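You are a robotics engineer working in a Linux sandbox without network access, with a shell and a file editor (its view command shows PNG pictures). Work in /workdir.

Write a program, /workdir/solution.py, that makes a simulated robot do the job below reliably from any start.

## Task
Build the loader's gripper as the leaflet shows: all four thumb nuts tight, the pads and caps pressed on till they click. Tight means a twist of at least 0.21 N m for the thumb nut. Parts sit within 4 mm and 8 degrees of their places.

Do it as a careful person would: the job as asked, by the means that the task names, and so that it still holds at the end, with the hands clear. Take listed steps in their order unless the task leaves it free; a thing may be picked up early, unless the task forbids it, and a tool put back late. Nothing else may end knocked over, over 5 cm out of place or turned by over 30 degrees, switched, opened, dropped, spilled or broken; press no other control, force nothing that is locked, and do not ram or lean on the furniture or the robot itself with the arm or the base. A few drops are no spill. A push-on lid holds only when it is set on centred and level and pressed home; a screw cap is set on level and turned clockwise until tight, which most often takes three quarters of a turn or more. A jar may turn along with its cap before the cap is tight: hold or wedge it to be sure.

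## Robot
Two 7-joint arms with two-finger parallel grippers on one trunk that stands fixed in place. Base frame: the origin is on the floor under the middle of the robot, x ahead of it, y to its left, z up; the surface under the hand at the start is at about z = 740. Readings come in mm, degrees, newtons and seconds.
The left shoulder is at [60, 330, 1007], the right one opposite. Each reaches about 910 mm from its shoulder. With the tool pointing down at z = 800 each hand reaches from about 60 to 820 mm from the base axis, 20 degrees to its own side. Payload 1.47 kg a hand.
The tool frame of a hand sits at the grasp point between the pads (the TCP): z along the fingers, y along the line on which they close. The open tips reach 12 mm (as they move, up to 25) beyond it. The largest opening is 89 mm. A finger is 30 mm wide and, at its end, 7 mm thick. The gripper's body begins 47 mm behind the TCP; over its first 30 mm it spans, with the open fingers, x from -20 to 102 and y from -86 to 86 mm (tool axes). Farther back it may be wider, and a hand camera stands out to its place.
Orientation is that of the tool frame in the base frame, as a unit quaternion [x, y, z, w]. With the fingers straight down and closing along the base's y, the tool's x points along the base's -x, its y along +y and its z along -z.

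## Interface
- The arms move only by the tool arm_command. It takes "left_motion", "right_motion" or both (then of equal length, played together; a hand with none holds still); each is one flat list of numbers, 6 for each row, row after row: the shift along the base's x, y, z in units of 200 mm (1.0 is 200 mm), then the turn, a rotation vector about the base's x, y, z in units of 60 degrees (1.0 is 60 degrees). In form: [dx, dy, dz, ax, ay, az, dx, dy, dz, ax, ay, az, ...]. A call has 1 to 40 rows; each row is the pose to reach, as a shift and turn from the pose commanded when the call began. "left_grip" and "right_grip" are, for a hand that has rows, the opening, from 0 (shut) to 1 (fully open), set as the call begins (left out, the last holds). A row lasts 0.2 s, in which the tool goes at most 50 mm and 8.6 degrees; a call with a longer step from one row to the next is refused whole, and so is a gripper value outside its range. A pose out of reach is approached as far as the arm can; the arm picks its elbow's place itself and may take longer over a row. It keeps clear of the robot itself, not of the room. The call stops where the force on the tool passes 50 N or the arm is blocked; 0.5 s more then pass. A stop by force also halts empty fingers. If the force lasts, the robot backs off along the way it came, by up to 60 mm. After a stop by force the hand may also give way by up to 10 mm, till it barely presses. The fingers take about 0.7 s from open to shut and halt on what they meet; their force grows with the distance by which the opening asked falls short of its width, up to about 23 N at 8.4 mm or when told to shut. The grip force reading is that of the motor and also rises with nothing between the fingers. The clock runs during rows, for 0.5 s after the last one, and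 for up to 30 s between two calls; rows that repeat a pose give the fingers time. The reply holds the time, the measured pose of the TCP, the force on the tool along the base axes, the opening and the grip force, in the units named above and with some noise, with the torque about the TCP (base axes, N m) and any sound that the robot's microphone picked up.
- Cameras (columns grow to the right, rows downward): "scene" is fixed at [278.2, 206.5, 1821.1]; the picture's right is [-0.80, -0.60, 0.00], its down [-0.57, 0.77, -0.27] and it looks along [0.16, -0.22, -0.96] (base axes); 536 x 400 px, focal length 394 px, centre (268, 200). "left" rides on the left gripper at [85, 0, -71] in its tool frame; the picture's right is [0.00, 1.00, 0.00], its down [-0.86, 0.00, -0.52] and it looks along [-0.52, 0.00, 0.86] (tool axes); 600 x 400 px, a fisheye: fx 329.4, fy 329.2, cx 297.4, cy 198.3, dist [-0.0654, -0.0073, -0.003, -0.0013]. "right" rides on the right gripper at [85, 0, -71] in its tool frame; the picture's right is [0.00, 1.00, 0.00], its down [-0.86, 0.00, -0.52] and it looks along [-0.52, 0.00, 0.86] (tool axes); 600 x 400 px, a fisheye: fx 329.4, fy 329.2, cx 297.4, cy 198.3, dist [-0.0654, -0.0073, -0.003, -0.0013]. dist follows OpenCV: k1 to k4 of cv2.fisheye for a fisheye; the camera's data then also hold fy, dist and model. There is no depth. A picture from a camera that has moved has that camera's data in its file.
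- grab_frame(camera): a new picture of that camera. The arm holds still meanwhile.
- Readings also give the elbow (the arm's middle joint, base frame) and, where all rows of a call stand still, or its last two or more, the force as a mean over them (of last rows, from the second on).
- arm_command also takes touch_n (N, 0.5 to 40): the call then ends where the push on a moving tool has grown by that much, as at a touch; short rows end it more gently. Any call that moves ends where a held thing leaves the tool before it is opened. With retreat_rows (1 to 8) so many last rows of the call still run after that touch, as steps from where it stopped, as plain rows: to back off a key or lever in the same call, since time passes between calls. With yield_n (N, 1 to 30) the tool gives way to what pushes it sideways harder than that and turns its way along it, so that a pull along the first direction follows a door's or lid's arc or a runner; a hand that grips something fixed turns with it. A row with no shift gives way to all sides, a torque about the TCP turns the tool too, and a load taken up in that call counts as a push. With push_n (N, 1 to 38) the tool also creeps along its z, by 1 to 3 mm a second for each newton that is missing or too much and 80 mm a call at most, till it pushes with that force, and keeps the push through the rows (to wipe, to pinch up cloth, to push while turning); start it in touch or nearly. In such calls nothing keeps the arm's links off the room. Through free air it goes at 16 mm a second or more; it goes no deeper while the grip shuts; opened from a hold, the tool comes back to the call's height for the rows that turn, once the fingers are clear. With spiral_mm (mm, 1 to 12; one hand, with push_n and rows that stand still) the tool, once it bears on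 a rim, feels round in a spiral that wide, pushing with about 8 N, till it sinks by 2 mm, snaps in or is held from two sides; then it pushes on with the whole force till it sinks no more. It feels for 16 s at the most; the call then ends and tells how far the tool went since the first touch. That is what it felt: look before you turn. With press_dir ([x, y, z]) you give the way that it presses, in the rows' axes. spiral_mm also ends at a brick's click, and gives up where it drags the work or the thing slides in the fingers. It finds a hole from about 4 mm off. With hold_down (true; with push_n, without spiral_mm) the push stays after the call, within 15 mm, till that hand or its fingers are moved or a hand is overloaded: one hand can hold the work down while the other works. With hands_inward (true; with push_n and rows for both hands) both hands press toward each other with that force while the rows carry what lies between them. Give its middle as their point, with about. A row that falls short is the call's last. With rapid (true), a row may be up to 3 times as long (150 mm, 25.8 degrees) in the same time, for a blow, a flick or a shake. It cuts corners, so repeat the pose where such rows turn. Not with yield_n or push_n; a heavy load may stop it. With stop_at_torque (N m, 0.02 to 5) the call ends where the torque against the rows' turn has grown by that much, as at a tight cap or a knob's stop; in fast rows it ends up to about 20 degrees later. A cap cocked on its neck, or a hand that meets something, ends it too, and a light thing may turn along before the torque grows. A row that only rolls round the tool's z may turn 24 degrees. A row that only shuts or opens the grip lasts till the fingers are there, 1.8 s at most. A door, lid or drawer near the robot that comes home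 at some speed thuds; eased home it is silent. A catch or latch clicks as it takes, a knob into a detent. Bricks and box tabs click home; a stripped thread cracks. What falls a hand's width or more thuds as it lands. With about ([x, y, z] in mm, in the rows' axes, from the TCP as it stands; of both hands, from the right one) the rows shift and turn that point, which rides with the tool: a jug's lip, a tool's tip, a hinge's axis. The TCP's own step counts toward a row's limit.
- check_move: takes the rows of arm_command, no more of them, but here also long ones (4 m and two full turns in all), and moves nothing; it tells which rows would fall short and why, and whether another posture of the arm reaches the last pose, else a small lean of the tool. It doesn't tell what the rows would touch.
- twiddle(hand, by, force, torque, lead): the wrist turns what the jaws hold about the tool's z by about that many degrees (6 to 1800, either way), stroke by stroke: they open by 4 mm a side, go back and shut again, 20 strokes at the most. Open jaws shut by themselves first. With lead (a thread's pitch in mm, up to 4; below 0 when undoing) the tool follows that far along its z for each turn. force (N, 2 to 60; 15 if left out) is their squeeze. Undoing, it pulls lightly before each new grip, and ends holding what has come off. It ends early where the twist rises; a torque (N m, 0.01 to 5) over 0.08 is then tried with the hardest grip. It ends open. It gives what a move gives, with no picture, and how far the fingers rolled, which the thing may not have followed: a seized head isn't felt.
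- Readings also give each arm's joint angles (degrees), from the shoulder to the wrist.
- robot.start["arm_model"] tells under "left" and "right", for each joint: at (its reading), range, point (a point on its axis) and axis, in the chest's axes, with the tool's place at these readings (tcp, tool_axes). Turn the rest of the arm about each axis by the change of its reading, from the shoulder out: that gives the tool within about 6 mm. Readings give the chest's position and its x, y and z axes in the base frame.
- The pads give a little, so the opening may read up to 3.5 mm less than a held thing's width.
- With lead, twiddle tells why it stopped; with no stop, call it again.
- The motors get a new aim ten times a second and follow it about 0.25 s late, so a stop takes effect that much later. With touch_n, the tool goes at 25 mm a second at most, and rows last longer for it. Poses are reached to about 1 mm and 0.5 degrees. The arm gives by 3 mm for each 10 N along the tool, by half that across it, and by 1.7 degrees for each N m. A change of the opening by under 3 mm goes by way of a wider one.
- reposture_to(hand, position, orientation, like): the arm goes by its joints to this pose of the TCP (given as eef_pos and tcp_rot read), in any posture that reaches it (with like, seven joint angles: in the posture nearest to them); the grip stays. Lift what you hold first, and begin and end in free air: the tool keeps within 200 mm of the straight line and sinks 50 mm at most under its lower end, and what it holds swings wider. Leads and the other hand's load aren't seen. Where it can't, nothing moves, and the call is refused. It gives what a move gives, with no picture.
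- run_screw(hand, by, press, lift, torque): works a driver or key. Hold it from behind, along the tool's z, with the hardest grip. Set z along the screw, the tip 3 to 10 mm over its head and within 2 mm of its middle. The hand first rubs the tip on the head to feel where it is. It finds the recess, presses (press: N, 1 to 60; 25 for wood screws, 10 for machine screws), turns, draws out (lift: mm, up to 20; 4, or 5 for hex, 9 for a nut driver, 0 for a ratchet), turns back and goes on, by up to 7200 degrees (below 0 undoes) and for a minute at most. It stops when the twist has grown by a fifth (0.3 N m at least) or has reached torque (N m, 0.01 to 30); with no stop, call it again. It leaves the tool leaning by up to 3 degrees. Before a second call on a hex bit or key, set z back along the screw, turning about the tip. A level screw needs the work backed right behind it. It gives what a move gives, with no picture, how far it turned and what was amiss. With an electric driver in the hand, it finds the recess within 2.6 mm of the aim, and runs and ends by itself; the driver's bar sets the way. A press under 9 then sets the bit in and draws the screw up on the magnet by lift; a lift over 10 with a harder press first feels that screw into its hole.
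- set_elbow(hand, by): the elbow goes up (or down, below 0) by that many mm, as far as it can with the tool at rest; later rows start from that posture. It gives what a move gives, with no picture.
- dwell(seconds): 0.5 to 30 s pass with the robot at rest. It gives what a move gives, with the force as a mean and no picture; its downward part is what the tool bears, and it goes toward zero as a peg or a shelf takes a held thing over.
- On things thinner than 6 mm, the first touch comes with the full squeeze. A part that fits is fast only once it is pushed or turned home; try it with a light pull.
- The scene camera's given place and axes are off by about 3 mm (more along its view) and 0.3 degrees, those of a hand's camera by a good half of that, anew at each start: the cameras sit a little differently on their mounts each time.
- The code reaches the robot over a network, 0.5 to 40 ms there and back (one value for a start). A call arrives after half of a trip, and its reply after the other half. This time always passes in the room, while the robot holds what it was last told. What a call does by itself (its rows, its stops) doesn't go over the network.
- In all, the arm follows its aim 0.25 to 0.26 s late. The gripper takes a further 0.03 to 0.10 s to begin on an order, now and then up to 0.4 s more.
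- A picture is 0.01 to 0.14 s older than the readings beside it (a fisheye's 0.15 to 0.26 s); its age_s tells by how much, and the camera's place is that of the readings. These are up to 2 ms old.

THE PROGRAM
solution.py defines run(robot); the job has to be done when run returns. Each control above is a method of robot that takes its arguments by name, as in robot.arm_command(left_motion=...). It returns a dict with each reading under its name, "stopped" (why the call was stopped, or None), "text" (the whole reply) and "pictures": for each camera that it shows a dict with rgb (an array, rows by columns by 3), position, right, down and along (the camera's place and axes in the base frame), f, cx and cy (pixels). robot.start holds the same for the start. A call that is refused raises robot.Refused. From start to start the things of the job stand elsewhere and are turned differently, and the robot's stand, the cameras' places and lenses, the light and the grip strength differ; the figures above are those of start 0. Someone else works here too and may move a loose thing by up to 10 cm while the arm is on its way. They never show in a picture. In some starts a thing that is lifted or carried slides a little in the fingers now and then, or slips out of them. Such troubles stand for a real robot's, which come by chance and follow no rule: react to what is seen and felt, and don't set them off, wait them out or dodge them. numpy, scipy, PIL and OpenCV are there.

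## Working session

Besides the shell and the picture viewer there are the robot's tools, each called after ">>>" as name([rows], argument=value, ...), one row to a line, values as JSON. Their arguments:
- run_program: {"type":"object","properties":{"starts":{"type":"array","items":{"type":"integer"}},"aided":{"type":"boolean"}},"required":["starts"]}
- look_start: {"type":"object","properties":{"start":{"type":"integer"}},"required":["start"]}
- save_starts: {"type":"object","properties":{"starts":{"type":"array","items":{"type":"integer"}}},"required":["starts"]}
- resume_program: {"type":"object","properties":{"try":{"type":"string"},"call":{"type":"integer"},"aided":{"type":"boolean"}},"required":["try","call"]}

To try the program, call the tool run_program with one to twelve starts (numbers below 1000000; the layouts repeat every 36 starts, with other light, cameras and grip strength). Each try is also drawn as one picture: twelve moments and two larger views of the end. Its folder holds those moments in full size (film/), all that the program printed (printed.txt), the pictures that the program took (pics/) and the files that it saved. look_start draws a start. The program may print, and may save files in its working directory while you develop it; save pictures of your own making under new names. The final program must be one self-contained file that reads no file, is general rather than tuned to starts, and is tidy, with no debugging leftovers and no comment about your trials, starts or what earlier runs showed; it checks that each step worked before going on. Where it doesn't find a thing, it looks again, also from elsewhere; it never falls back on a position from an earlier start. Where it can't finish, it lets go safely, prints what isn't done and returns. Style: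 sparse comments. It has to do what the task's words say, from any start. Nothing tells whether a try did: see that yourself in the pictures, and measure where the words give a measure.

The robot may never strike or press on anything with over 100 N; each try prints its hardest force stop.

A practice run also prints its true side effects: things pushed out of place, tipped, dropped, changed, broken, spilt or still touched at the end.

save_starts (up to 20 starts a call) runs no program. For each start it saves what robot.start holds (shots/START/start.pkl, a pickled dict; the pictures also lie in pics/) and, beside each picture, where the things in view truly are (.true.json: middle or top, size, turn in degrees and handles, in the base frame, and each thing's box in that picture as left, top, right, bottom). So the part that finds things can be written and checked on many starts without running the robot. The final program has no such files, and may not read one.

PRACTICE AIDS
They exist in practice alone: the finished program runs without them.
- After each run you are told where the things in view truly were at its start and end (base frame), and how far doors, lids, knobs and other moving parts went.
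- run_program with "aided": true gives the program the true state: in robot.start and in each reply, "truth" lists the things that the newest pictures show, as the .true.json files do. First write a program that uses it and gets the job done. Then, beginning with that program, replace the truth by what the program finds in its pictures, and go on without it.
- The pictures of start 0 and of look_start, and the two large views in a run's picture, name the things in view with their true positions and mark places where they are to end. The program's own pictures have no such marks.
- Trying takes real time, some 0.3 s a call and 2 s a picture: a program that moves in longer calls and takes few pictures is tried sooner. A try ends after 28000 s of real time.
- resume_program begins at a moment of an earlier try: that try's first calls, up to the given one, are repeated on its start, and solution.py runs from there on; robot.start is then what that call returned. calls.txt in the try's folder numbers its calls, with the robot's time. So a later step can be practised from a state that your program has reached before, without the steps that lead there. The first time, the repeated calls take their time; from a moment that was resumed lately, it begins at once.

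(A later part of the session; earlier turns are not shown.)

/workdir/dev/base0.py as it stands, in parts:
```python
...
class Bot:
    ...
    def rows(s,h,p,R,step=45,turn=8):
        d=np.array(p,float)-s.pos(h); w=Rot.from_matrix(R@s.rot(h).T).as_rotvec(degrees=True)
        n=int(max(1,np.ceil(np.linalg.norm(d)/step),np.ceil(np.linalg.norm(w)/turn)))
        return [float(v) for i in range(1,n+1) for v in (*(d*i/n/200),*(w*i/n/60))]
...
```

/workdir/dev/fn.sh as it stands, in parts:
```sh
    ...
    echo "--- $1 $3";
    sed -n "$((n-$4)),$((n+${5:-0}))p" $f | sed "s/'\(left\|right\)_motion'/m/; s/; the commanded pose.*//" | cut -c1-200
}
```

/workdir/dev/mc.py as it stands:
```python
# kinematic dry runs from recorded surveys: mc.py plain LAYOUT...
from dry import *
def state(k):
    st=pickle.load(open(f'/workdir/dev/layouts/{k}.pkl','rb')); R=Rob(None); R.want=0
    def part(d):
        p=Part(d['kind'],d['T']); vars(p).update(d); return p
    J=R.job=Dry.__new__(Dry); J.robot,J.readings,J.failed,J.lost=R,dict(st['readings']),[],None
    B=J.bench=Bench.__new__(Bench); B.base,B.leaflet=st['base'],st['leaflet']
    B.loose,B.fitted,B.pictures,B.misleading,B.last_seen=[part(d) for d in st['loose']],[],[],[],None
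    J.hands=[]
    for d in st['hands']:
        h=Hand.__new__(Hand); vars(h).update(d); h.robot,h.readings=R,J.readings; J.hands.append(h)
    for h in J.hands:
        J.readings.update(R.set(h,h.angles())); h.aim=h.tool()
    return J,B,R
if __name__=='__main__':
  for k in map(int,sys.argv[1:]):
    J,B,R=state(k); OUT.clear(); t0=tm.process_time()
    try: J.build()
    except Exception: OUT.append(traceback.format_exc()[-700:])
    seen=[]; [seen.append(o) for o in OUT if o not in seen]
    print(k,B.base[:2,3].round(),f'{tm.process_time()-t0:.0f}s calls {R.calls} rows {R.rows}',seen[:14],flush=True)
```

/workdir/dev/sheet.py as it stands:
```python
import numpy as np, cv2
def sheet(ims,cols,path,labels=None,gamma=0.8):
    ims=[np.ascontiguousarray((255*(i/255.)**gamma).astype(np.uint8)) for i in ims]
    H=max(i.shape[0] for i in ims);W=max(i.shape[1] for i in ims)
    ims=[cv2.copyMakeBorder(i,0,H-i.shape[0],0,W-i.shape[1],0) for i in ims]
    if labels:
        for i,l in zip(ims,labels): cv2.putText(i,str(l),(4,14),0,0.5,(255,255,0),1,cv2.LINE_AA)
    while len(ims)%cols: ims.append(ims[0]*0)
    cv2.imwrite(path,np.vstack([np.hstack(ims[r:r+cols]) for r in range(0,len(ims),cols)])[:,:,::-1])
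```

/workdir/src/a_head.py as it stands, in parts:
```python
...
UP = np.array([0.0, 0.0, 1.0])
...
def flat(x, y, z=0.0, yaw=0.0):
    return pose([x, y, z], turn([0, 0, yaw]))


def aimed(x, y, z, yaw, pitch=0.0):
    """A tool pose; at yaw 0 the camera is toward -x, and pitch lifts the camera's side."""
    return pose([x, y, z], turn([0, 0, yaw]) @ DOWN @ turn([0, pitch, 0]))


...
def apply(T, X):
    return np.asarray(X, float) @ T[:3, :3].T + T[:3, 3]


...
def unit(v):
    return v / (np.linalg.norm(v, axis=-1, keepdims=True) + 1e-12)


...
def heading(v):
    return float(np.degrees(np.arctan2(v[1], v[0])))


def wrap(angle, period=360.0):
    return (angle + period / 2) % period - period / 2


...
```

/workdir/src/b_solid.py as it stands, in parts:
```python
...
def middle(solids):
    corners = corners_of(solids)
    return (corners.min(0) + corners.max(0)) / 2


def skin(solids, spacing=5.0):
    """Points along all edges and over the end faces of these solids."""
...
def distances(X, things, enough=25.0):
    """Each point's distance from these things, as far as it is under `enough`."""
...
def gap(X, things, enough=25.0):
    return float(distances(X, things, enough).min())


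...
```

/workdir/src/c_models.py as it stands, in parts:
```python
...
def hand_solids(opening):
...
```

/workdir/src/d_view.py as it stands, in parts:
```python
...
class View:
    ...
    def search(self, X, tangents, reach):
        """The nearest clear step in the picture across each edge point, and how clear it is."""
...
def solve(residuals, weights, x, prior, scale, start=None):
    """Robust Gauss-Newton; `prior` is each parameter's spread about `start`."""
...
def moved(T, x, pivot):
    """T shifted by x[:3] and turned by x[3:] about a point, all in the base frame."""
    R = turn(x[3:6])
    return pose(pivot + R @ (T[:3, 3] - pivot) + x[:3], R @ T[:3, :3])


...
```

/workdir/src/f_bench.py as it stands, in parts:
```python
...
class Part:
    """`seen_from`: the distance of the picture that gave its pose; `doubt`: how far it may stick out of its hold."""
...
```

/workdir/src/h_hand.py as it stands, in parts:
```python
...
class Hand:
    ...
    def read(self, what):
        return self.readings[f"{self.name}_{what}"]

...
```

```bash
cd /workdir; cp solution.py old/solution_028.py; cat /tmp/plain36.txt | cut -c1-700
```

```text
The gripper is built.
0 [575. -25.] 30s calls 318 rows 670 []
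The gripper is built.
1 [575. -25.] 30s calls 325 rows 637 ['swing thumb nut']
The gripper is built.
2 [626. -25.] 35s calls 359 rows 742 ['swing thumb nut', 'toggle link:r8deg [759. -69.]->[466. -65.]', 'thumb nut:r22deg [ 824. -255.]->[ 706. -305.]', 'port cap:l22deg [774.  51.]->[436. -25.]']
The gripper is built.
3 [525.  25.] 30s calls 330 rows 673 ['swing thumb nut', 'thumb nut:r8deg [ 298. -294.]->[ 334. -255.]']
The gripper is built.
4 [525. -75.] 27s calls 315 rows 656 []
The gripper is built.
5 [626. -75.] 37s calls 362 rows 739 ['thumb nut:r0deg [ 683. -491.]->[495. -35.]', 'spacer sleeve:r30deg [ 853. -418.]->[ 706. -355.]', 'cover plate:r5deg [ 802. -264.]->[ 436. -275.]']
The gripper is built.
6 [625.  25.] 44s calls 395 rows 816 ['swing thumb nut', 'thumb nut:r0deg [ 667. -448.]->[465.  65.]', 'thumb nut:r0deg [ 567. -275.]->[465.  65.]', 'cover plate:r15deg [ 816. -404.]->[ 705. -375.]', 'thumb nut:r22deg [ 836. -209.]->[ 675. -255.]', 'port cap:l8deg [766. 147.]->[705. 305.]', 'jaw pad:r22deg [774. -33.]->[465.  25.]']
The gripper is built.
7 [575. -26.] 30s calls 324 rows 648 []
The gripper is built.
8 [475.  74.] 49s calls 367 rows 724 ['swing thumb nut', 'thumb nut:r0deg [ 525. -414.]->[615. -46.]', 'finger lever:l8deg [249. 284.]->[285. 375.]', 'thumb nut:r8deg [ 275. -229.]->[ 285. -206.]', 'thumb nut:r15deg [ 466. -425.]->[ 375. -366.]']
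The gripper is built.
9 [625.  26.] 40s calls 390 rows 828 ['air cylinder:l8deg [785. 192.]->[714. 466.]', 'thumb nut:r0deg [ 642. -410.]->[495.  65.]', 'thumb nut:r0deg [ 560. -348.]->[495.  65.]', 'toggle link:l8deg [748.  53.]->[465.  25.]', 'spacer sleeve:r15deg [ 535. -485.]->[ 526. -415.]', 'thumb nut:r8deg [ 758. -123.]->[ 705. -254.]']
The gripper is built.
10 [575. -25.] 34s calls 342 rows 725 ['spacer sleeve:r0deg [ 426. -523.]->[ 414. -465.]', 'thumb nut:r0deg [ 540. -529.]->[ 534. -465.]']
The gripper is built.
11 [575. -26.] 42s calls 370 rows 780 ['toggle link:r0deg [ 497. -220.]->[ 414. -185.]', 'spacer sleeve:r15deg [ 805. -334.]->[ 714. -386.]', 'jaw pad:r8deg [707.   3.]->[415. -25.]', 'jaw pad:r0deg [ 396. -528.]->[ 384. -465.]']
The gripper is built.
12 [524. -75.] 35s calls 341 rows 678 ['toggle link:r0deg [ 440. -225.]->[364. -75.]', 'thumb nut:r0deg [ 767. -310.]->[ 664. -355.]']
The gripper is built.
13 [525. -75.] 35s calls 330 rows 705 ['jaw pad:r8deg [ 292. -300.]->[ 335. -275.]']
The gripper is built.
14 [675. -26.] 49s calls 408 rows 911 ['thumb nut:r0deg [ 710. -388.]->[515. 134.]', 'thumb nut:r0deg [ 684. -334.]->[515. 134.]', 'flanged bush:l15deg [796. 210.]->[724. 335.]', 'spacer sleeve:r8deg [ 780. -218.]->[ 696. -345.]', 'shove cover plate [800. -33.]->[782. -73.] 14deg', 'shove cover plate [782. -73.]->[786. -54.] 11deg', 'cover plate cost 20', 'cover plate:r23deg [786. -54.]->[485.  14.]', 'thumb nut:r22deg [ 849. -278.]->[ 666. -306.]']
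The gripper is built.
15 [575. -25.] 32s calls 319 rows 635 ['swing slide rail']
The gripper is built.
16 [524.  25.] 33s calls 322 rows 646 ['air cylinder cost 12']
The gripper is built.
17 [526. -75.] 31s calls 319 rows 655 ['swing jaw pad']
The gripper is built.
18 [675. -25.] 52s calls 408 rows 856 ['thumb nut:r0deg [ 748. -474.]->[ 545. -105.]', 'thumb nut:r0deg [ 583. -272.]->[ 545. -105.]', 'flanged bush:l0deg [766. 221.]->[545. -25.]', 'flanged bush cost 11', 'flanged bush:l30deg [828.  31.]->[695. 255.]', 'toggle link:r15deg [ 787. -169.]->[ 515. -105.]', 'cover plate:r8deg [ 807. -363.]->[ 755. -385.]', 'thumb nut cost 12', 'thumb nut:l32deg [804. -12.]->[ 515. -105.]']
The gripper is built.
19 [625.  25.] 56s calls 362 rows 761 ['swing slide rail', 'swing thumb nut', 'thumb nut:r0deg [ 475. -445.]->[ 435. -135.]', 'toggle link cost 13', 'shove cover plate [ 885. -289.]->[ 855. -280.] 36deg', 'cover plate:r30deg [ 855. -280.]->[ 615. -335.]', 'jaw pad:l0deg [707.  43.]->[465.  25.]']
The gripper is built.
20 [525. -75.] 45s calls 344 rows 735 ['spacer sleeve:r15deg [ 428. -582.]->[ 425. -515.]', 'jaw pad:r15deg [618. -84.]->[365. -75.]']
The gripper is built.
21 [525. -75.] 28s calls 322 rows 663 []
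The gripper is built.
22 [525. -75.] 34s calls 332 rows 667 ['port cap:r15deg [617. -78.]->[665. -75.]', 'swing jaw pad']
The gripper is built.
23 [575.  25.] 29s calls 322 rows 632 ['swing thumb nut', 'swing jaw pad']
The gripper is built.
24 [525. -25.] 35s calls 342 rows 699 ['toggle link:r8deg [ 280. -235.]->[335. -65.]', 'spacer sleeve:r8deg [ 304. -366.]->[ 336. -345.]']
The gripper is built.
25 [575. -75.] 33s calls 335 rows 648 ['swing thumb nut', 'thumb nut:r8deg [ 792. -356.]->[ 715. -355.]']
The gripper is built.
26 [625.  24.] 39s calls 369 rows 771 ['thumb nut:r0deg [ 668. -400.]->[495.  64.]', 'flanged bush:l8deg [781. 266.]->[735. 304.]', 'toggle link:l22deg [778.  68.]->[465. 104.]', 'thumb nut:r15deg [750. -56.]->[ 705. -256.]']
The gripper is built.
27 [525. -75.] 43s calls 337 rows 681 ['swing thumb nut', 'finger lever:r5deg [ 621. -115.]->[ 686. -545.]']
The gripper is built.
28 [675. -25.] 39s calls 368 rows 721 ['swing thumb nut', 'thumb nut:r0deg [ 560. -514.]->[515.  94.]', 'thumb nut:r0deg [ 608. -284.]->[545.  94.]', 'flanged bush:l0deg [528. 411.]->[515.  94.]', 'jaw pad:r8deg [ 783. -376.]->[ 725. -345.]']
The gripper is built.
29 [626. -75.] 30s calls 323 rows 645 []
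The gripper is built.
30 [625. -76.] 35s calls 344 rows 712 ['thumb nut:r0deg [ 672. -506.]->[465. -75.]', 'toggle link:r15deg [748. -43.]->[465. -75.]']
The gripper is built.
31 [575. -25.] 32s calls 324 rows 670 []
The gripper is built.
32 [624. -75.] 39s calls 375 rows 774 ['slide rail:r30deg [764.  17.]->[ 434. -355.]', 'swing thumb nut', 'thumb nut:r0deg [ 630. -560.]->[435.   5.]', 'port cap:l22deg [802.  95.]->[705. 205.]', 'jaw pad:r45deg [ 882. -420.]->[ 704. -355.]']
The gripper is built.
33 [625.  25.] 33s calls 344 rows 716 ['toggle link:l22deg [757.  24.]->[465.  25.]', 'thumb nut:r22deg [790. -80.]->[ 706. -255.]']
The gripper is built.
34 [526. -25.] 32s calls 332 rows 700 ['spacer sleeve:r15deg [ 436. -533.]->[ 425. -465.]']
The gripper is built.
35 [575. -75.] 36s calls 342 rows 701 ['spacer sleeve:r15deg [ 817. -314.]->[ 715. -235.]', 'thumb nut:r15deg [ 788. -199.]->[ 715. -235.]']
```

View /workdir/runs/028_start9035/film.png

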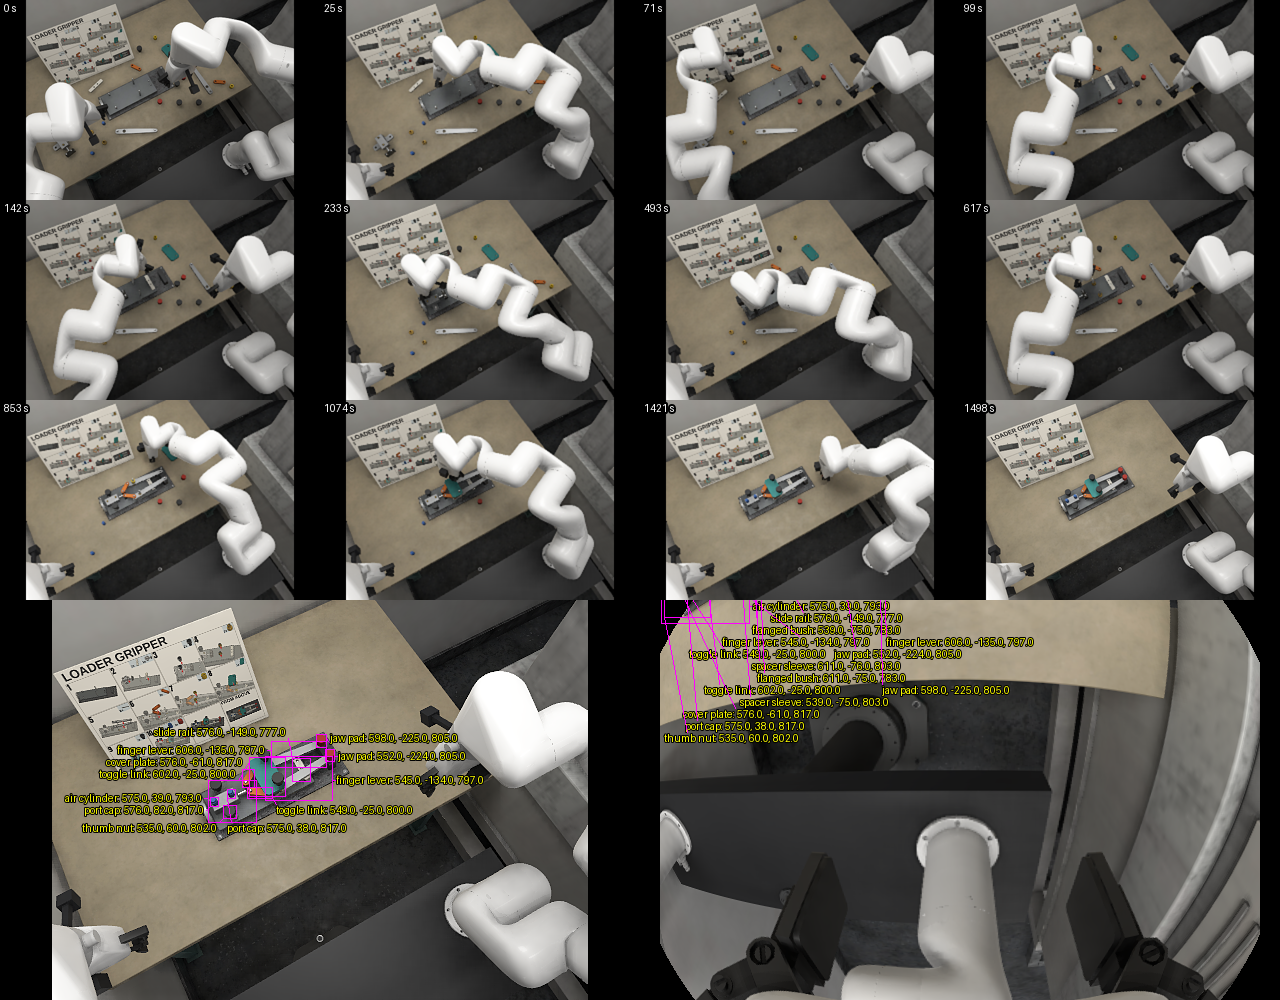

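```bash
cd /workdir; awk '/^== .*cover plate/{f=1} f' runs/027_start2930/log.txt | grep -v "look\|repo\|calib" | grep "shove\|new cover\|touch_n\|pose\|TROUBLE\|gone" | sed "s/'\(left\|right\)_motion'/m/; s/; the commanded pose.*//" | cut -c1-190 | head -70
```

```text
shove 93.1 -100.0 48 30 270 742.5 28 346.18
  #371 t=1191.7 l arm_ {'touch_n': 4, m: ([0.0, -0.0, -50.0, 0.0, 0.0, 0.0], 11)} -> [825.2, 44.3, 771.6] F [0.5, 0.3, 0.5] M [0.01, 0.0, -0.02] w 0.1 j3/7 [-1.4, 18.6]  
  #372 t=1194.5 l arm_ {'touch_n': 10, m: ([-9.2, -52.2, 0.0, 0.0, 0.0, 0.0], 11)} -> [815.6, -8.5, 770.7] F [-0.4, 0.5, 0.1] M [0.0, 0.02, 0.0] w 0.1 j3/7 [-2.9, 22.5]  
new cover plate [790.67, -67.07, 740.0] 176.7 0.77 0.92 0
shove 40.85 140.0 24 30 90 742.5 21 -14.07
  #388 t=1240.9 r arm_ {'touch_n': 4, m: ([0.0, 0.0, -50.0, -0.0, -0.0, 0.0], 10)} -> [810.8, -135.8, 770.5] F [0.0, 0.5, 0.4] M [-0.01, 0.01, -0.03] w 0.0 j3/7 [4.1, -59.5]  
  #389 t=1242.6 r arm_ {'touch_n': 10, m: ([-22.2, 18.6, 0.0, 0.0, 0.0, 0.0], 6)} -> [788.3, -118.1, 772.0] F [0.0, 0.5, 1.4] M [0.01, 0.02, -0.03] w 0.0 j3/7 [5.0, -59.7]  
new cover plate [783.37, -54.68, 740.0] 172.82 0.68 0.88 0
shove 14.55 100.0 48 15 90 742.5 28 -22.85
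  #405 t=1290.8 r arm_ {'touch_n': 4, m: ([0.0, 0.0, -50.0, -0.0, 0.0, 0.0], 10)} -> [771.9, -133.6, 771.9] F [0.6, 0.4, 0.3] M [-0.02, 0.05, 0.0] w 0.0 j3/7 [0.9, 7.8]  
  #406 t=1293.6 r arm_ {'touch_n': 10, m: ([-9.2, 52.2, 0.0, 0.0, 0.0, 0.0], 11)} -> [761.3, -81.4, 770.8] F [-0.6, 0.0, -0.2] M [0.02, -0.03, 0.01] w 0.0 j3/7 [0.1, 12.7]  
new cover plate [782.52, -23.4, 740.0] 171.12 0.89 0.88 0
shove 0.36 80.0 72 45 180 742.5 14 -344.09
  #422 t=1347.9 r arm_ {'touch_n': 4, m: ([0.0, 0.0, -50.0, 0.0, -0.0, -0.0], 10)} -> [777.5, -99.9, 771.3] F [-0.2, -0.2, 0.3] M [-0.01, 0.03, -0.03] w 0.0 j3/7 [1.8, -102.7]  
  #423 t=1351.6 r arm_ {'touch_n': 10, m: ([13.4, 75.8, 0.0, 0.0, 0.0, 0.0], 16)} -> [790.9, -23.0, 771.0] F [-0.2, 0.4, -1.1] M [0.01, 0.01, -0.02] w 0.0 j3/7 [1.7, -90.5]  
new cover plate [786.65, 42.68, 740.0] 178.97 0.58 0.86 0
shove 34.89 -120.0 24 15 270 742.5 21 -347.5
  #440 t=1401.7 l arm_ {'touch_n': 4, m: ([0.1, -0.0, -50.0, 0.0, 0.0, 0.0], 10)} -> [789.3, 113.3, 770.3] F [0.4, -0.3, 0.0] M [0.04, 0.01, -0.01] w 0.1 j3/7 [1.2, -16.8]  
  #441 t=1403.4 l arm_ {'touch_n': 10, m: ([-14.5, -25.1, 0.0, 0.0, 0.0, 0.0], 6)} -> [775.6, 88.2, 771.3] F [0.2, 1.0, 1.0] M [-0.04, -0.02, -0.03] w 0.1 j3/7 [0.8, -14.3]  
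new cover plate [777.93, 24.41, 740.0] -179.53 0.66 0.84 0
shove 8.14 -100.0 24 15 270 742.5 14 8.89
  #456 t=1458.0 l arm_ {'touch_n': 4, m: ([0.0, -0.0, -50.0, 0.0, 0.0, -0.0], 10)} -> [765.4, 91.7, 769.7] F [0.3, -0.1, -0.1] M [0.02, 0.02, 0.0] w 0.1 j3/7 [0.2, 11.6]  
  #457 t=1459.7 l arm_ {'touch_n': 10, m: ([-5.0, -28.6, 0.0, 0.0, 0.0, 0.0], 6)} -> [762.3, 70.6, 772.5] F [-1.0, 0.3, -0.6] M [-0.01, -0.06, -0.03] w 0.1 j3/7 [-0.1, 13.4] stopped in row 6
new cover plate [780.48, 3.0, 740.0] -178.93 0.52 0.81 0
shove 25.12 80.0 24 30 180 742.5 28 5.38
  #473 t=1510.0 r arm_ {'touch_n': 4, m: ([0.0, 0.0, -50.0, -0.0, 0.0, 0.0], 10)} -> [777.8, -82.2, 772.2] F [-0.8, 0.1, -0.1] M [-0.05, -0.02, -0.01] w 0.0 j3/7 [3.8, -83.5]  
  #474 t=1511.8 r arm_ {'touch_n': 10, m: ([5.0, 28.6, 0.0, 0.0, 0.0, 0.0], 6)} -> [783.0, -53.6, 772.7] F [-0.8, -0.8, 1.5] M [-0.01, 0.0, -0.04] w 0.0 j3/7 [3.6, -78.8]  
new cover plate [781.44, 7.33, 740.0] -178.48 0.91 0.91 0
shove 24.92 80.0 24 45 180 742.5 14 5.45
  #492 t=1563.0 r arm_ {'touch_n': 4, m: ([0.0, 0.0, -50.0, -0.0, -0.0, 0.0], 10)} -> [780.0, -69.8, 769.2] F [0.4, 0.7, 0.7] M [0.03, -0.02, 0.02] w 0.1 j3/7 [2.8, -99.7]  
  #493 t=1564.7 r arm_ {'touch_n': 10, m: ([5.0, 28.6, 0.0, 0.0, 0.0, 0.0], 6)} -> [785.3, -40.2, 770.4] F [0.2, 0.3, -0.3] M [0.02, 0.01, -0.02] w 0.1 j3/7 [2.7, -95.2]  
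new cover plate [781.16, 25.43, 740.0] -175.83 0.51 0.87 0
shove -0.56 -100.0 24 15 270 742.5 14 5.35
  #510 t=1617.6 l arm_ {'touch_n': 4, m: ([0.0, -0.0, -50.0, 0.0, 0.0, -0.0], 10)} -> [779.0, 90.1, 770.0] F [0.0, 0.1, 0.2] M [-0.01, 0.03, -0.01] w 0.1 j3/7 [0.4, 11.0]  
  #511 t=1619.3 l arm_ {'touch_n': 10, m: ([-5.0, -28.6, 0.0, 0.0, 0.0, 0.0], 6)} -> [773.5, 62.0, 770.7] F [-0.4, 0.9, 2.8] M [0.04, -0.04, 0.0] w 0.1 j3/7 [0.0, 13.4]  
new cover plate [774.82, 0.91, 740.0] -178.84 0.85 0.87 0
shove 0.65 80.0 24 15 90 742.5 14 0.0
  #527 t=1678.3 r arm_ {'touch_n': 4, m: ([0.0, 0.0, -50.0, -0.0, 0.0, -0.0], 10)} -> [762.3, -63.9, 770.0] F [0.0, 0.4, -0.5] M [0.01, -0.01, 0.0] w 0.0 j3/7 [-1.2, 38.2]  
  #528 t=1680.0 r arm_ {'touch_n': 10, m: ([5.0, 28.6, 0.0, 0.0, 0.0, 0.0], 6)} -> [766.9, -35.8, 769.1] F [-0.4, 0.4, 0.6] M [-0.01, 0.0, -0.03] w 0.0 j3/7 [-1.2, 39.3]  
new cover plate [779.33, 21.69, 740.0] 177.04 0.65 0.88 0
shove 52.1 80.0 48 30 90 742.5 28 -349.17
  #543 t=1723.0 l arm_ {'touch_n': 4, m: ([0.0, -0.0, -50.0, 0.0, 0.0, 0.0], 10)} -> [773.9, -57.1, 772.8] F [2.2, -0.6, 1.5] M [0.08, 0.21, 0.02] w 0.1 j3/7 [-2.1, 31.4]  
  #544 t=1724.1 l arm_ {'touch_n': 10, m: ([9.2, 52.2, 0.0, 0.0, 0.0, 0.0], 11)} -> [774.5, -55.4, 772.1] F [1.8, 0.9, 5.1] M [0.18, 0.39, -0.14] w 0.1 j3/7 [-2.3, 31.5] stopped in row 3 (le
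new cover plate [781.32, 22.21, 740.0] 176.49 0.87 0.92 0
shove 45.97 60.0 24 30 180 742.5 14 -347.89
  #560 t=1774.5 r arm_ {'touch_n': 4, m: ([0.0, 0.0, -50.0, 0.0, 0.0, -0.0], 10)} -> [777.0, -46.4, 771.0] F [0.5, 0.2, 0.6] M [-0.06, 0.02, -0.03] w 0.3 j3/7 [5.0, -63.2]  
  #561 t=1776.2 r arm_ {'touch_n': 10, m: ([14.5, 25.1, 0.0, 0.0, 0.0, 0.0], 6)} -> [790.4, -21.9, 771.9] F [0.6, -1.2, 2.2] M [0.0, 0.0, 0.02] w 0.3 j3/7 [3.6, -58.4]  
new cover plate [785.62, 40.66, 740.0] 179.98 0.56 0.94 0
shove 23.74 -80.0 48 45 180 742.5 14 -11.88
  #578 t=1832.1 l arm_ {'touch_n': 4, m: ([0.0, 0.0, -50.0, 0.0, 0.0, -0.0], 11)} -> [784.7, 116.7, 771.0] F [-0.6, -0.4, -0.1] M [0.02, 0.01, 0.02] w 0.1 j3/7 [0.8, -102.9]  
  #579 t=1834.8 l arm_ {'touch_n': 10, m: ([9.2, -52.2, 0.0, 0.0, 0.0, 0.0], 11)} -> [793.6, 65.2, 769.2] F [-0.8, 0.2, 1.5] M [-0.03, -0.02, 0.01] w 0.1 j3/7 [1.1, -95.8]  
new cover plate [786.98, -2.84, 740.0] 174.17 0.89 0.87 0
shove 20.53 120.0 24 15 90 742.5 21 -12.79
  #595 t=1890.5 r arm_ {'touch_n': 4, m: ([0.0, 0.0, -50.0, -0.0, 0.0, -0.0], 10)} -> [788.2, -73.0, 770.5] F [-0.6, 0.1, -0.2] M [-0.02, 0.02, -0.02] w 0.0 j3/7 [2.1, -12.0]  
  #596 t=1892.2 r arm_ {'touch_n': 10, m: ([-14.5, 25.1, 0.0, 0.0, 0.0, 0.0], 6)} -> [774.3, -47.8, 770.9] F [0.2, 0.0, 2.8] M [0.02, -0.05, 0.03] w 0.0 j3/7 [1.8, -9.5]  
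```

```bash
cd /workdir; ls runs/027_start2930/*.jpg | tail -20; ls runs/027_start5003/state runs/027_start5001/state | tr '\n' ' '; cat dev/edit.py dev/inject.py
```

```text
runs/027_start2930/dbg_219_grip.jpg
runs/027_start2930/dbg_229_done.jpg
runs/027_start2930/dbg_237_pre.jpg
runs/027_start2930/dbg_241_grip.jpg
runs/027_start2930/dbg_246_hand.jpg
runs/027_start2930/dbg_256_done.jpg
runs/027_start2930/dbg_264_pre.jpg
runs/027_start2930/dbg_268_grip.jpg
runs/027_start2930/dbg_280_done.jpg
runs/027_start2930/dbg_287_pre.jpg
runs/027_start2930/dbg_291_grip.jpg
runs/027_start2930/dbg_303_done.jpg
runs/027_start2930/dbg_310_pre.jpg
runs/027_start2930/dbg_314_grip.jpg
runs/027_start2930/dbg_326_done.jpg
runs/027_start2930/dbg_333_pre.jpg
runs/027_start2930/dbg_337_grip.jpg
runs/027_start2930/dbg_347_pre.jpg
runs/027_start2930/dbg_351_grip.jpg
runs/027_start2930/dbg_362_done.jpg
runs/027_start5001/state: 0018.pkl 0042.pkl 0065.pkl 0089.pkl 0114.pkl 0136.pkl 0158.pkl 0179.pkl 0201.pkl 0225.pkl 0263.pkl 0287.pkl 0309.pkl 0345.pkl 0369.pkl 0453.pkl  runs/027_start5003/state: 0019.pkl 0043.pkl def edit(f,*pairs):
    s=open('/workdir/src/'+f).read()
    for a,b in zip(pairs[::2],pairs[1::2]):
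        assert s.count(a)==1,(f,a,s.count(a))
        s=s.replace(a,b)
    open('/workdir/src/'+f,'w').write(s)


DROPS = 2
_glide, _run2 = Hand.glide, run
PLAN = dict(n=0)
def glide(hand, way):
    if hand.load:
        PLAN['n'] += 1
        if PLAN['n'] in PLAN['at'] and len(way) > 3:
            cut = int(PLAN['rng'].uniform(0, 1) * (len(way) - 1)) + 1
            if cut > 1: _glide(hand, way[:cut])
            d = unit(way[min(cut + 2, len(way) - 1)][:3, 3] - hand.aim[:3, 3]) * 20
            note('INJECT', hand.load.kind, (hand.aim @ hand.hold)[:3, 3])
            hand.rows([np.r_[d, 0, 0, 0], np.r_[d, 0, 0, 0]], hand.width + 10)
            hand.grip(0)
    _glide(hand, way)
Hand.glide = glide
def run(robot):
    PLAN['rng'] = np.random.default_rng(int(abs(robot.start['left_eef_pos'][0] * robot.start['right_eef_pos'][1])) + SEED)
    PLAN['at'] = set(PLAN['rng'].choice(np.arange(1, 22), DROPS, replace=False).tolist())
    note('PLAN', PLAN['at'])
    _run2(robot)
SEED = 7
```

```bash
cd /workdir/dev; cat > push.py <<'E'
# quasi-static pushing model for the dry runs
from common import *
FINGER=skin(hand_solids(0)[4:8],1.2)
def pushsim(part,T,shift,mu=0.7,c2=1.0,things=()):
    S=part.T.copy(); solids=part.solids; cen=middle(solids[:1])
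    X=skin(solids,3); P=apply(S,X); low=P[P[:,2]<P[:,2].min()+1.5]
    g=c2*max(np.mean(np.sum((low-apply(S,cen))[:,:2]**2,axis=1))*0.8,4)
    F0=apply(T,FINGER); F0=F0[F0[:,2]<P[:,2].max()+1]; L=np.linalg.norm(shift); d=shift/L
    for s in np.arange(0,L,1.0):
        F=F0+d*s; old=S
        for _ in range(6):
            D=distances(F,[(solids,S)],2); i=D.argmin()
            if D[i]>-0.1: break
            p=F[i]; e=np.eye(3)[:2]*0.05
            n=-(distances(p+e,[(solids,S)],3)-D[i]); 
            if np.linalg.norm(n)<0.01: n=d[:2]*0.05
            depth=-D[i]/max(np.linalg.norm(n)/0.05,0.4); n=unit(n); r=(p-apply(S,cen))[:2]; rp=np.array([-r[1],r[0]])
            A=np.eye(2)+np.outer(rp,rp)/g; f=np.linalg.solve(A,d[:2]); t=np.array([-n[1],n[0]])
            if abs(f@t)>mu*(f@n): f=n+mu*np.sign(f@t)*t
            f=f*min(depth,1.5)/max((A@f)@n,0.2*np.linalg.norm(f))
            S=moved(S,np.r_[f,0,0,0,np.degrees(rp@f/g)],apply(S,cen))
        if len(things) and gap(apply(S,X[::2])+UP,things,1)<-0.7 and S is not old and gap(apply(S,X[::2])+UP,things,1)<gap(apply(old,X[::2])+UP,things,1): return old
    return S
if __name__=='__main__':
    import re,ast
    L=[l for l in open('/workdir/runs/027_start2930/log.txt').read().split('== 366')[1].split('\n')]
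    cur=flat(800.5,-32,740,183); rows=[]
    for i,l in enumerate(L):
        if l.startswith('shove'): w=l.split(); way,pitch,yaw=float(w[2]),float(w[4]),float(w[5]); ps=[]
        if "'touch_n'" in l: ps.append(np.array(ast.literal_eval(re.search(r'-> (\[.*?\])',l)[1])))
        if l.startswith('new cover'):
            p=ast.literal_eval(re.search(r'(\[.*?\])',l)[1]); y=float(l.split(']')[1].split()[0]); new=flat(*p,y)
            rows.append((cur,aimed(*ps[0],way+yaw,pitch),(ps[1]-ps[0])*[1,1,0],new)); cur=new
    for mu,c2 in product((0.3,0.6,1.0),(0.6,1,1.6)):
        E=[]
        for a,T,sh,b in rows:
            S=pushsim(Part('cover plate',a),T,sh,mu,c2); E.append([*(S[:2,3]-b[:2,3]),wrap(heading(S[:,0])-heading(b[:,0]))])
        print(mu,c2,np.sqrt(np.mean(np.square(E),0)).round(1))
    for a,T,sh,b in rows:
        S=pushsim(Part('cover plate',a),T,sh); print((b[:2,3]-a[:2,3]).round(),round(wrap(heading(b[:,0])-heading(a[:,0]))),'|',(S[:2,3]-a[:2,3]).round(),round(wrap(heading(S[:,0])-heading(a[:,0]))))
E
python3 push.py
```

```text
0.3 0.6 [2.4 2.5 5.1]
0.3 1 [2.8 2.5 3.3]
0.3 1.6 [2.8 2.5 2.9]
0.6 0.6 [2.4 2.6 4.4]
0.6 1 [2.3 2.7 3.4]
0.6 1.6 [2.8 2.6 3. ]
1.0 0.6 [2.3 2.6 4.5]
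1.0 1 [2.3 2.7 3.5]
1.0 1.6 [2.7 2.6 3. ]
[-10. -35.] -6 | [-10. -34.] -4
[-7. 12.] -4 | [-11.  16.] -11
[-1. 31.] -2 | [ 1. 33.] -8
[ 4. 66.] 8 | [ 8. 66.] 4
[ -9. -18.] 2 | [ -7. -23.] 5
[  3. -21.] 1 | [ -2. -17.] 1
[1. 4.] 0 | [1. 7.] 0
[-0. 18.] 3 | [ 2. 21.] 1
[ -6. -25.] -3 | [ -7. -26.] -2
[ 5. 21.] -4 | [ 7. 23.] -3
[2. 1.] -1 | [0. 0.] 0
[ 4. 18.] 3 | [ 4. 21.] 8
[  1. -44.] -6 | [  4. -42.] -3
```

```bash
cd /workdir; awk '/^== .*air cyl/{f=1} f' runs/027_start5003/log.txt | grep -v "repo\|calib\|look" | sed "s/'\(left\|right\)_motion'/m/; s/; the commanded pose.*//" | cut -c1-200 | head -70; grep -l "isn't where" runs/02[0137]*/log.txt | wc -l; ls -d runs/02[0137]* | wc -l
```

```text
== 43 air cylinder real 231.83 cpu 52.1
choose air cylinder [513.82, 356.93, 740.0] left True -0.19 52 tilt 0.0
  #44 t=113.6 l arm_ {'left_grip': 0.58, m: ([0.0, 0.0, 0.0, 0.0, 0.0, 0.0], 1)} -> [475.2, -48.6, 905.4] F [-0.3, -0.3, 0.5] M [-0.03, 0.0, -0.02] w 51.3 j3/7 [3.0, -163.9]  {'head pan, tilt': [-5.4,
gone air cylinder [513.82, 356.93, 740.0]
pre air cylinder [513.82, 356.93, 740.0] [0.0, 0.0, 0.0] -168.54
TROUBLE the air cylinder isn't where it was
hunt air cylinder [array([493.28261964, 352.76961473, 760.6       ])]
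  #47 t=122.2 l arm_ {'left_grip': 1.0, m: ([0.0, 0.0, 0.0, 0.0, 0.0, 0.0], 1)} -> [504.0, 354.5, 836.9] F [-0.8, 0.1, 0.1] M [0.01, 0.01, 0.01] w 88.9 j3/7 [-3.6, 7.7]  {'head pan, tilt': [-5.4, 53.4
new air cylinder [432.92, 414.12, 740.0] -168.45 0.89 0.74 0
choose air cylinder [433.1, 413.77, 740.0] left False 10.62 57.04 tilt 19.12
  #52 t=160.3 l arm_ {'left_grip': 0.64, m: ([0.0, 0.0, 0.0, 0.0, 0.0, 0.0], 1)} -> [493.3, 352.2, 910.4] F [0.4, -0.2, 0.0] M [-0.03, 0.02, -0.01] w 56.8 j3/7 [-7.6, -69.6]  {'head pan, tilt': [-5.4,
pre air cylinder [433.1, 414.45, 740.0] [-0.0, 0.67, 0.0] -168.38
  #55 t=165.2 l arm_ {m: ([-0.7, 3.9, -15.7, -0.0, 0.0, -0.1], 1)} -> [420.5, 395.3, 830.2] F [-0.5, -0.2, -0.9] M [0.01, -0.03, -0.02] w 56.8 j3/7 [2.8, 33.8]  {'head pan, tilt': [-5.4, 53.4]}
  #56 t=167.5 l arm_ {'touch_n': 4, m: ([-1.8, 8.6, -41.1, 0.0, -0.0, -0.0], 9)} -> [418.3, 404.2, 789.8] F [-0.9, 0.4, 0.4] M [0.0, 0.01, -0.02] w 56.8 j3/7 [3.5, 47.3]  {'head pan, tilt': [-5.4, 53.
  #57 t=168.9 l arm_ {'left_grip': 0.0, m: ([0.0, 0.0, 0.0, 0.0, 0.0, 0.0], 1)} -> [418.7, 403.9, 790.0] F [-0.1, -0.7, 1.6] M [-0.11, 0.03, 0.0] w 37.2 j3/7 [3.3, 46.1]  {'head pan, tilt': [-5.4, 53.
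clearing [496.03, 364.84, 740.0] 0.0 tool 15.0
  #58 t=175.5 l arm_ {m: ([0.0, 0.0, 61.5, 0.0, 0.0, 0.0], 3)} -> [417.7, 403.7, 850.3] F [-0.4, 0.4, -0.2] M [0.02, -0.06, 0.01] w 26.8 j3/7 [1.1, 27.2]  {'head pan, tilt': [-5.4, 53.4]}
TROUBLE the air cylinder slipped out
  #59 t=176.5 l arm_ {m: ([0.0, 0.0, 50.0, 0.0, 0.0, 0.0], 2)} -> [418.9, 402.8, 880.6] F [0.0, -0.3, -0.6] M [-0.03, 0.0, 0.01] w 0.0 j3/7 [0.0, 22.8] stopped in row 2 (left hand): the held thing lef
hunt air cylinder [array([418.29616161, 404.20141439, 850.55978372])]
  #60 t=177.9 l arm_ {'left_grip': 1.0, m: ([0.0, 0.0, 0.0, 0.0, 0.0, 0.0], 1)} -> [418.3, 403.1, 879.9] F [-0.1, 0.2, 0.3] M [0.01, -0.03, 0.02] w 88.7 j3/7 [0.0, 22.8]  {'head pan, tilt': [-5.4, 53.
  #61 t=183.9 l arm_ {m: ([0.0, 0.0, 720.4, 9.8, -48.5, 0.0], 25)} -> [418.1, 402.2, 1597.7] F [-0.3, -0.4, 0.1] M [0.01, 0.02, 0.0] w 88.7 j3/7 [8.1, 5.5]  {'head pan, tilt': [-5.4, 53.4]}
new air cylinder [430.77, 427.96, 740.0] -165.75 0.77 0.75 0
TROUBLE the air cylinder can't be reached where it lies
hunt air cylinder [array([410.59652263, 422.66684883, 760.6       ])]
new air cylinder [430.88, 427.65, 740.0] -165.74 0.73 0.83 0
TROUBLE the air cylinder can't be reached where it lies
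hunt air cylinder [array([410.42025657, 422.65692228, 760.6       ])]
new air cylinder [430.78, 428.15, 740.0] -165.78 0.73 0.84 0
TROUBLE the air cylinder can't be reached where it lies
hunt air cylinder [array([410.47556221, 423.00019387, 760.6       ])]
new air cylinder [430.82, 428.14, 740.0] -165.78 0.74 0.83 0
TROUBLE the air cylinder can't be reached where it lies
hunt air cylinder [array([410.16194088, 422.74129808, 760.6       ])]
new air cylinder [430.56, 427.89, 740.0] -165.76 0.73 0.85 0
TROUBLE the air cylinder can't be reached where it lies
hunt air cylinder [array([410.25756965, 422.73274142, 760.6       ])]
new air cylinder [430.57, 427.87, 740.0] -165.78 0.73 0.84 0
TROUBLE the air cylinder can't be reached where it lies
hunt air cylinder [array([410.51419386, 422.67384897, 760.6       ])]
new air cylinder [430.77, 428.18, 740.0] -165.76 0.73 0.82 0
TROUBLE the air cylinder can't be reached where it lies
hunt air cylinder [array([410.46500425, 423.02670317, 760.6       ])]
new air cylinder [430.59, 427.81, 740.0] -165.9 0.73 0.81 0
TROUBLE the air cylinder can't be reached where it lies
hunt air cylinder [array([410.36669477, 422.5788866 , 760.6       ])]
new air cylinder [430.56, 427.9, 740.0] -165.78 0.74 0.84 0
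TROUBLE the air cylinder can't be reached where it lies
hunt air cylinder [array([410.24958117, 422.75073454, 760.6       ])]
new air cylinder [430.58, 427.9, 740.0] -165.79 0.74 0.83 0
TROUBLE the air cylinder can't be reached where it lies
hunt air cylinder [array([410.52015646, 422.6604036 , 760.6       ])]
new air cylinder [430.73, 427.97, 740.0] -165.88 0.73 0.82 0
TROUBLE the air cylinder can't be reached where it lies
hunt air cylinder [array([410.41317595, 422.86022275, 760.6       ])]
new air cylinder [430.77, 427.95, 740.0] -165.83 0.73 0.83 0
TROUBLE the air cylinder can't be reached where it lies
END real 1676.87 cpu 630.41
16
44
```

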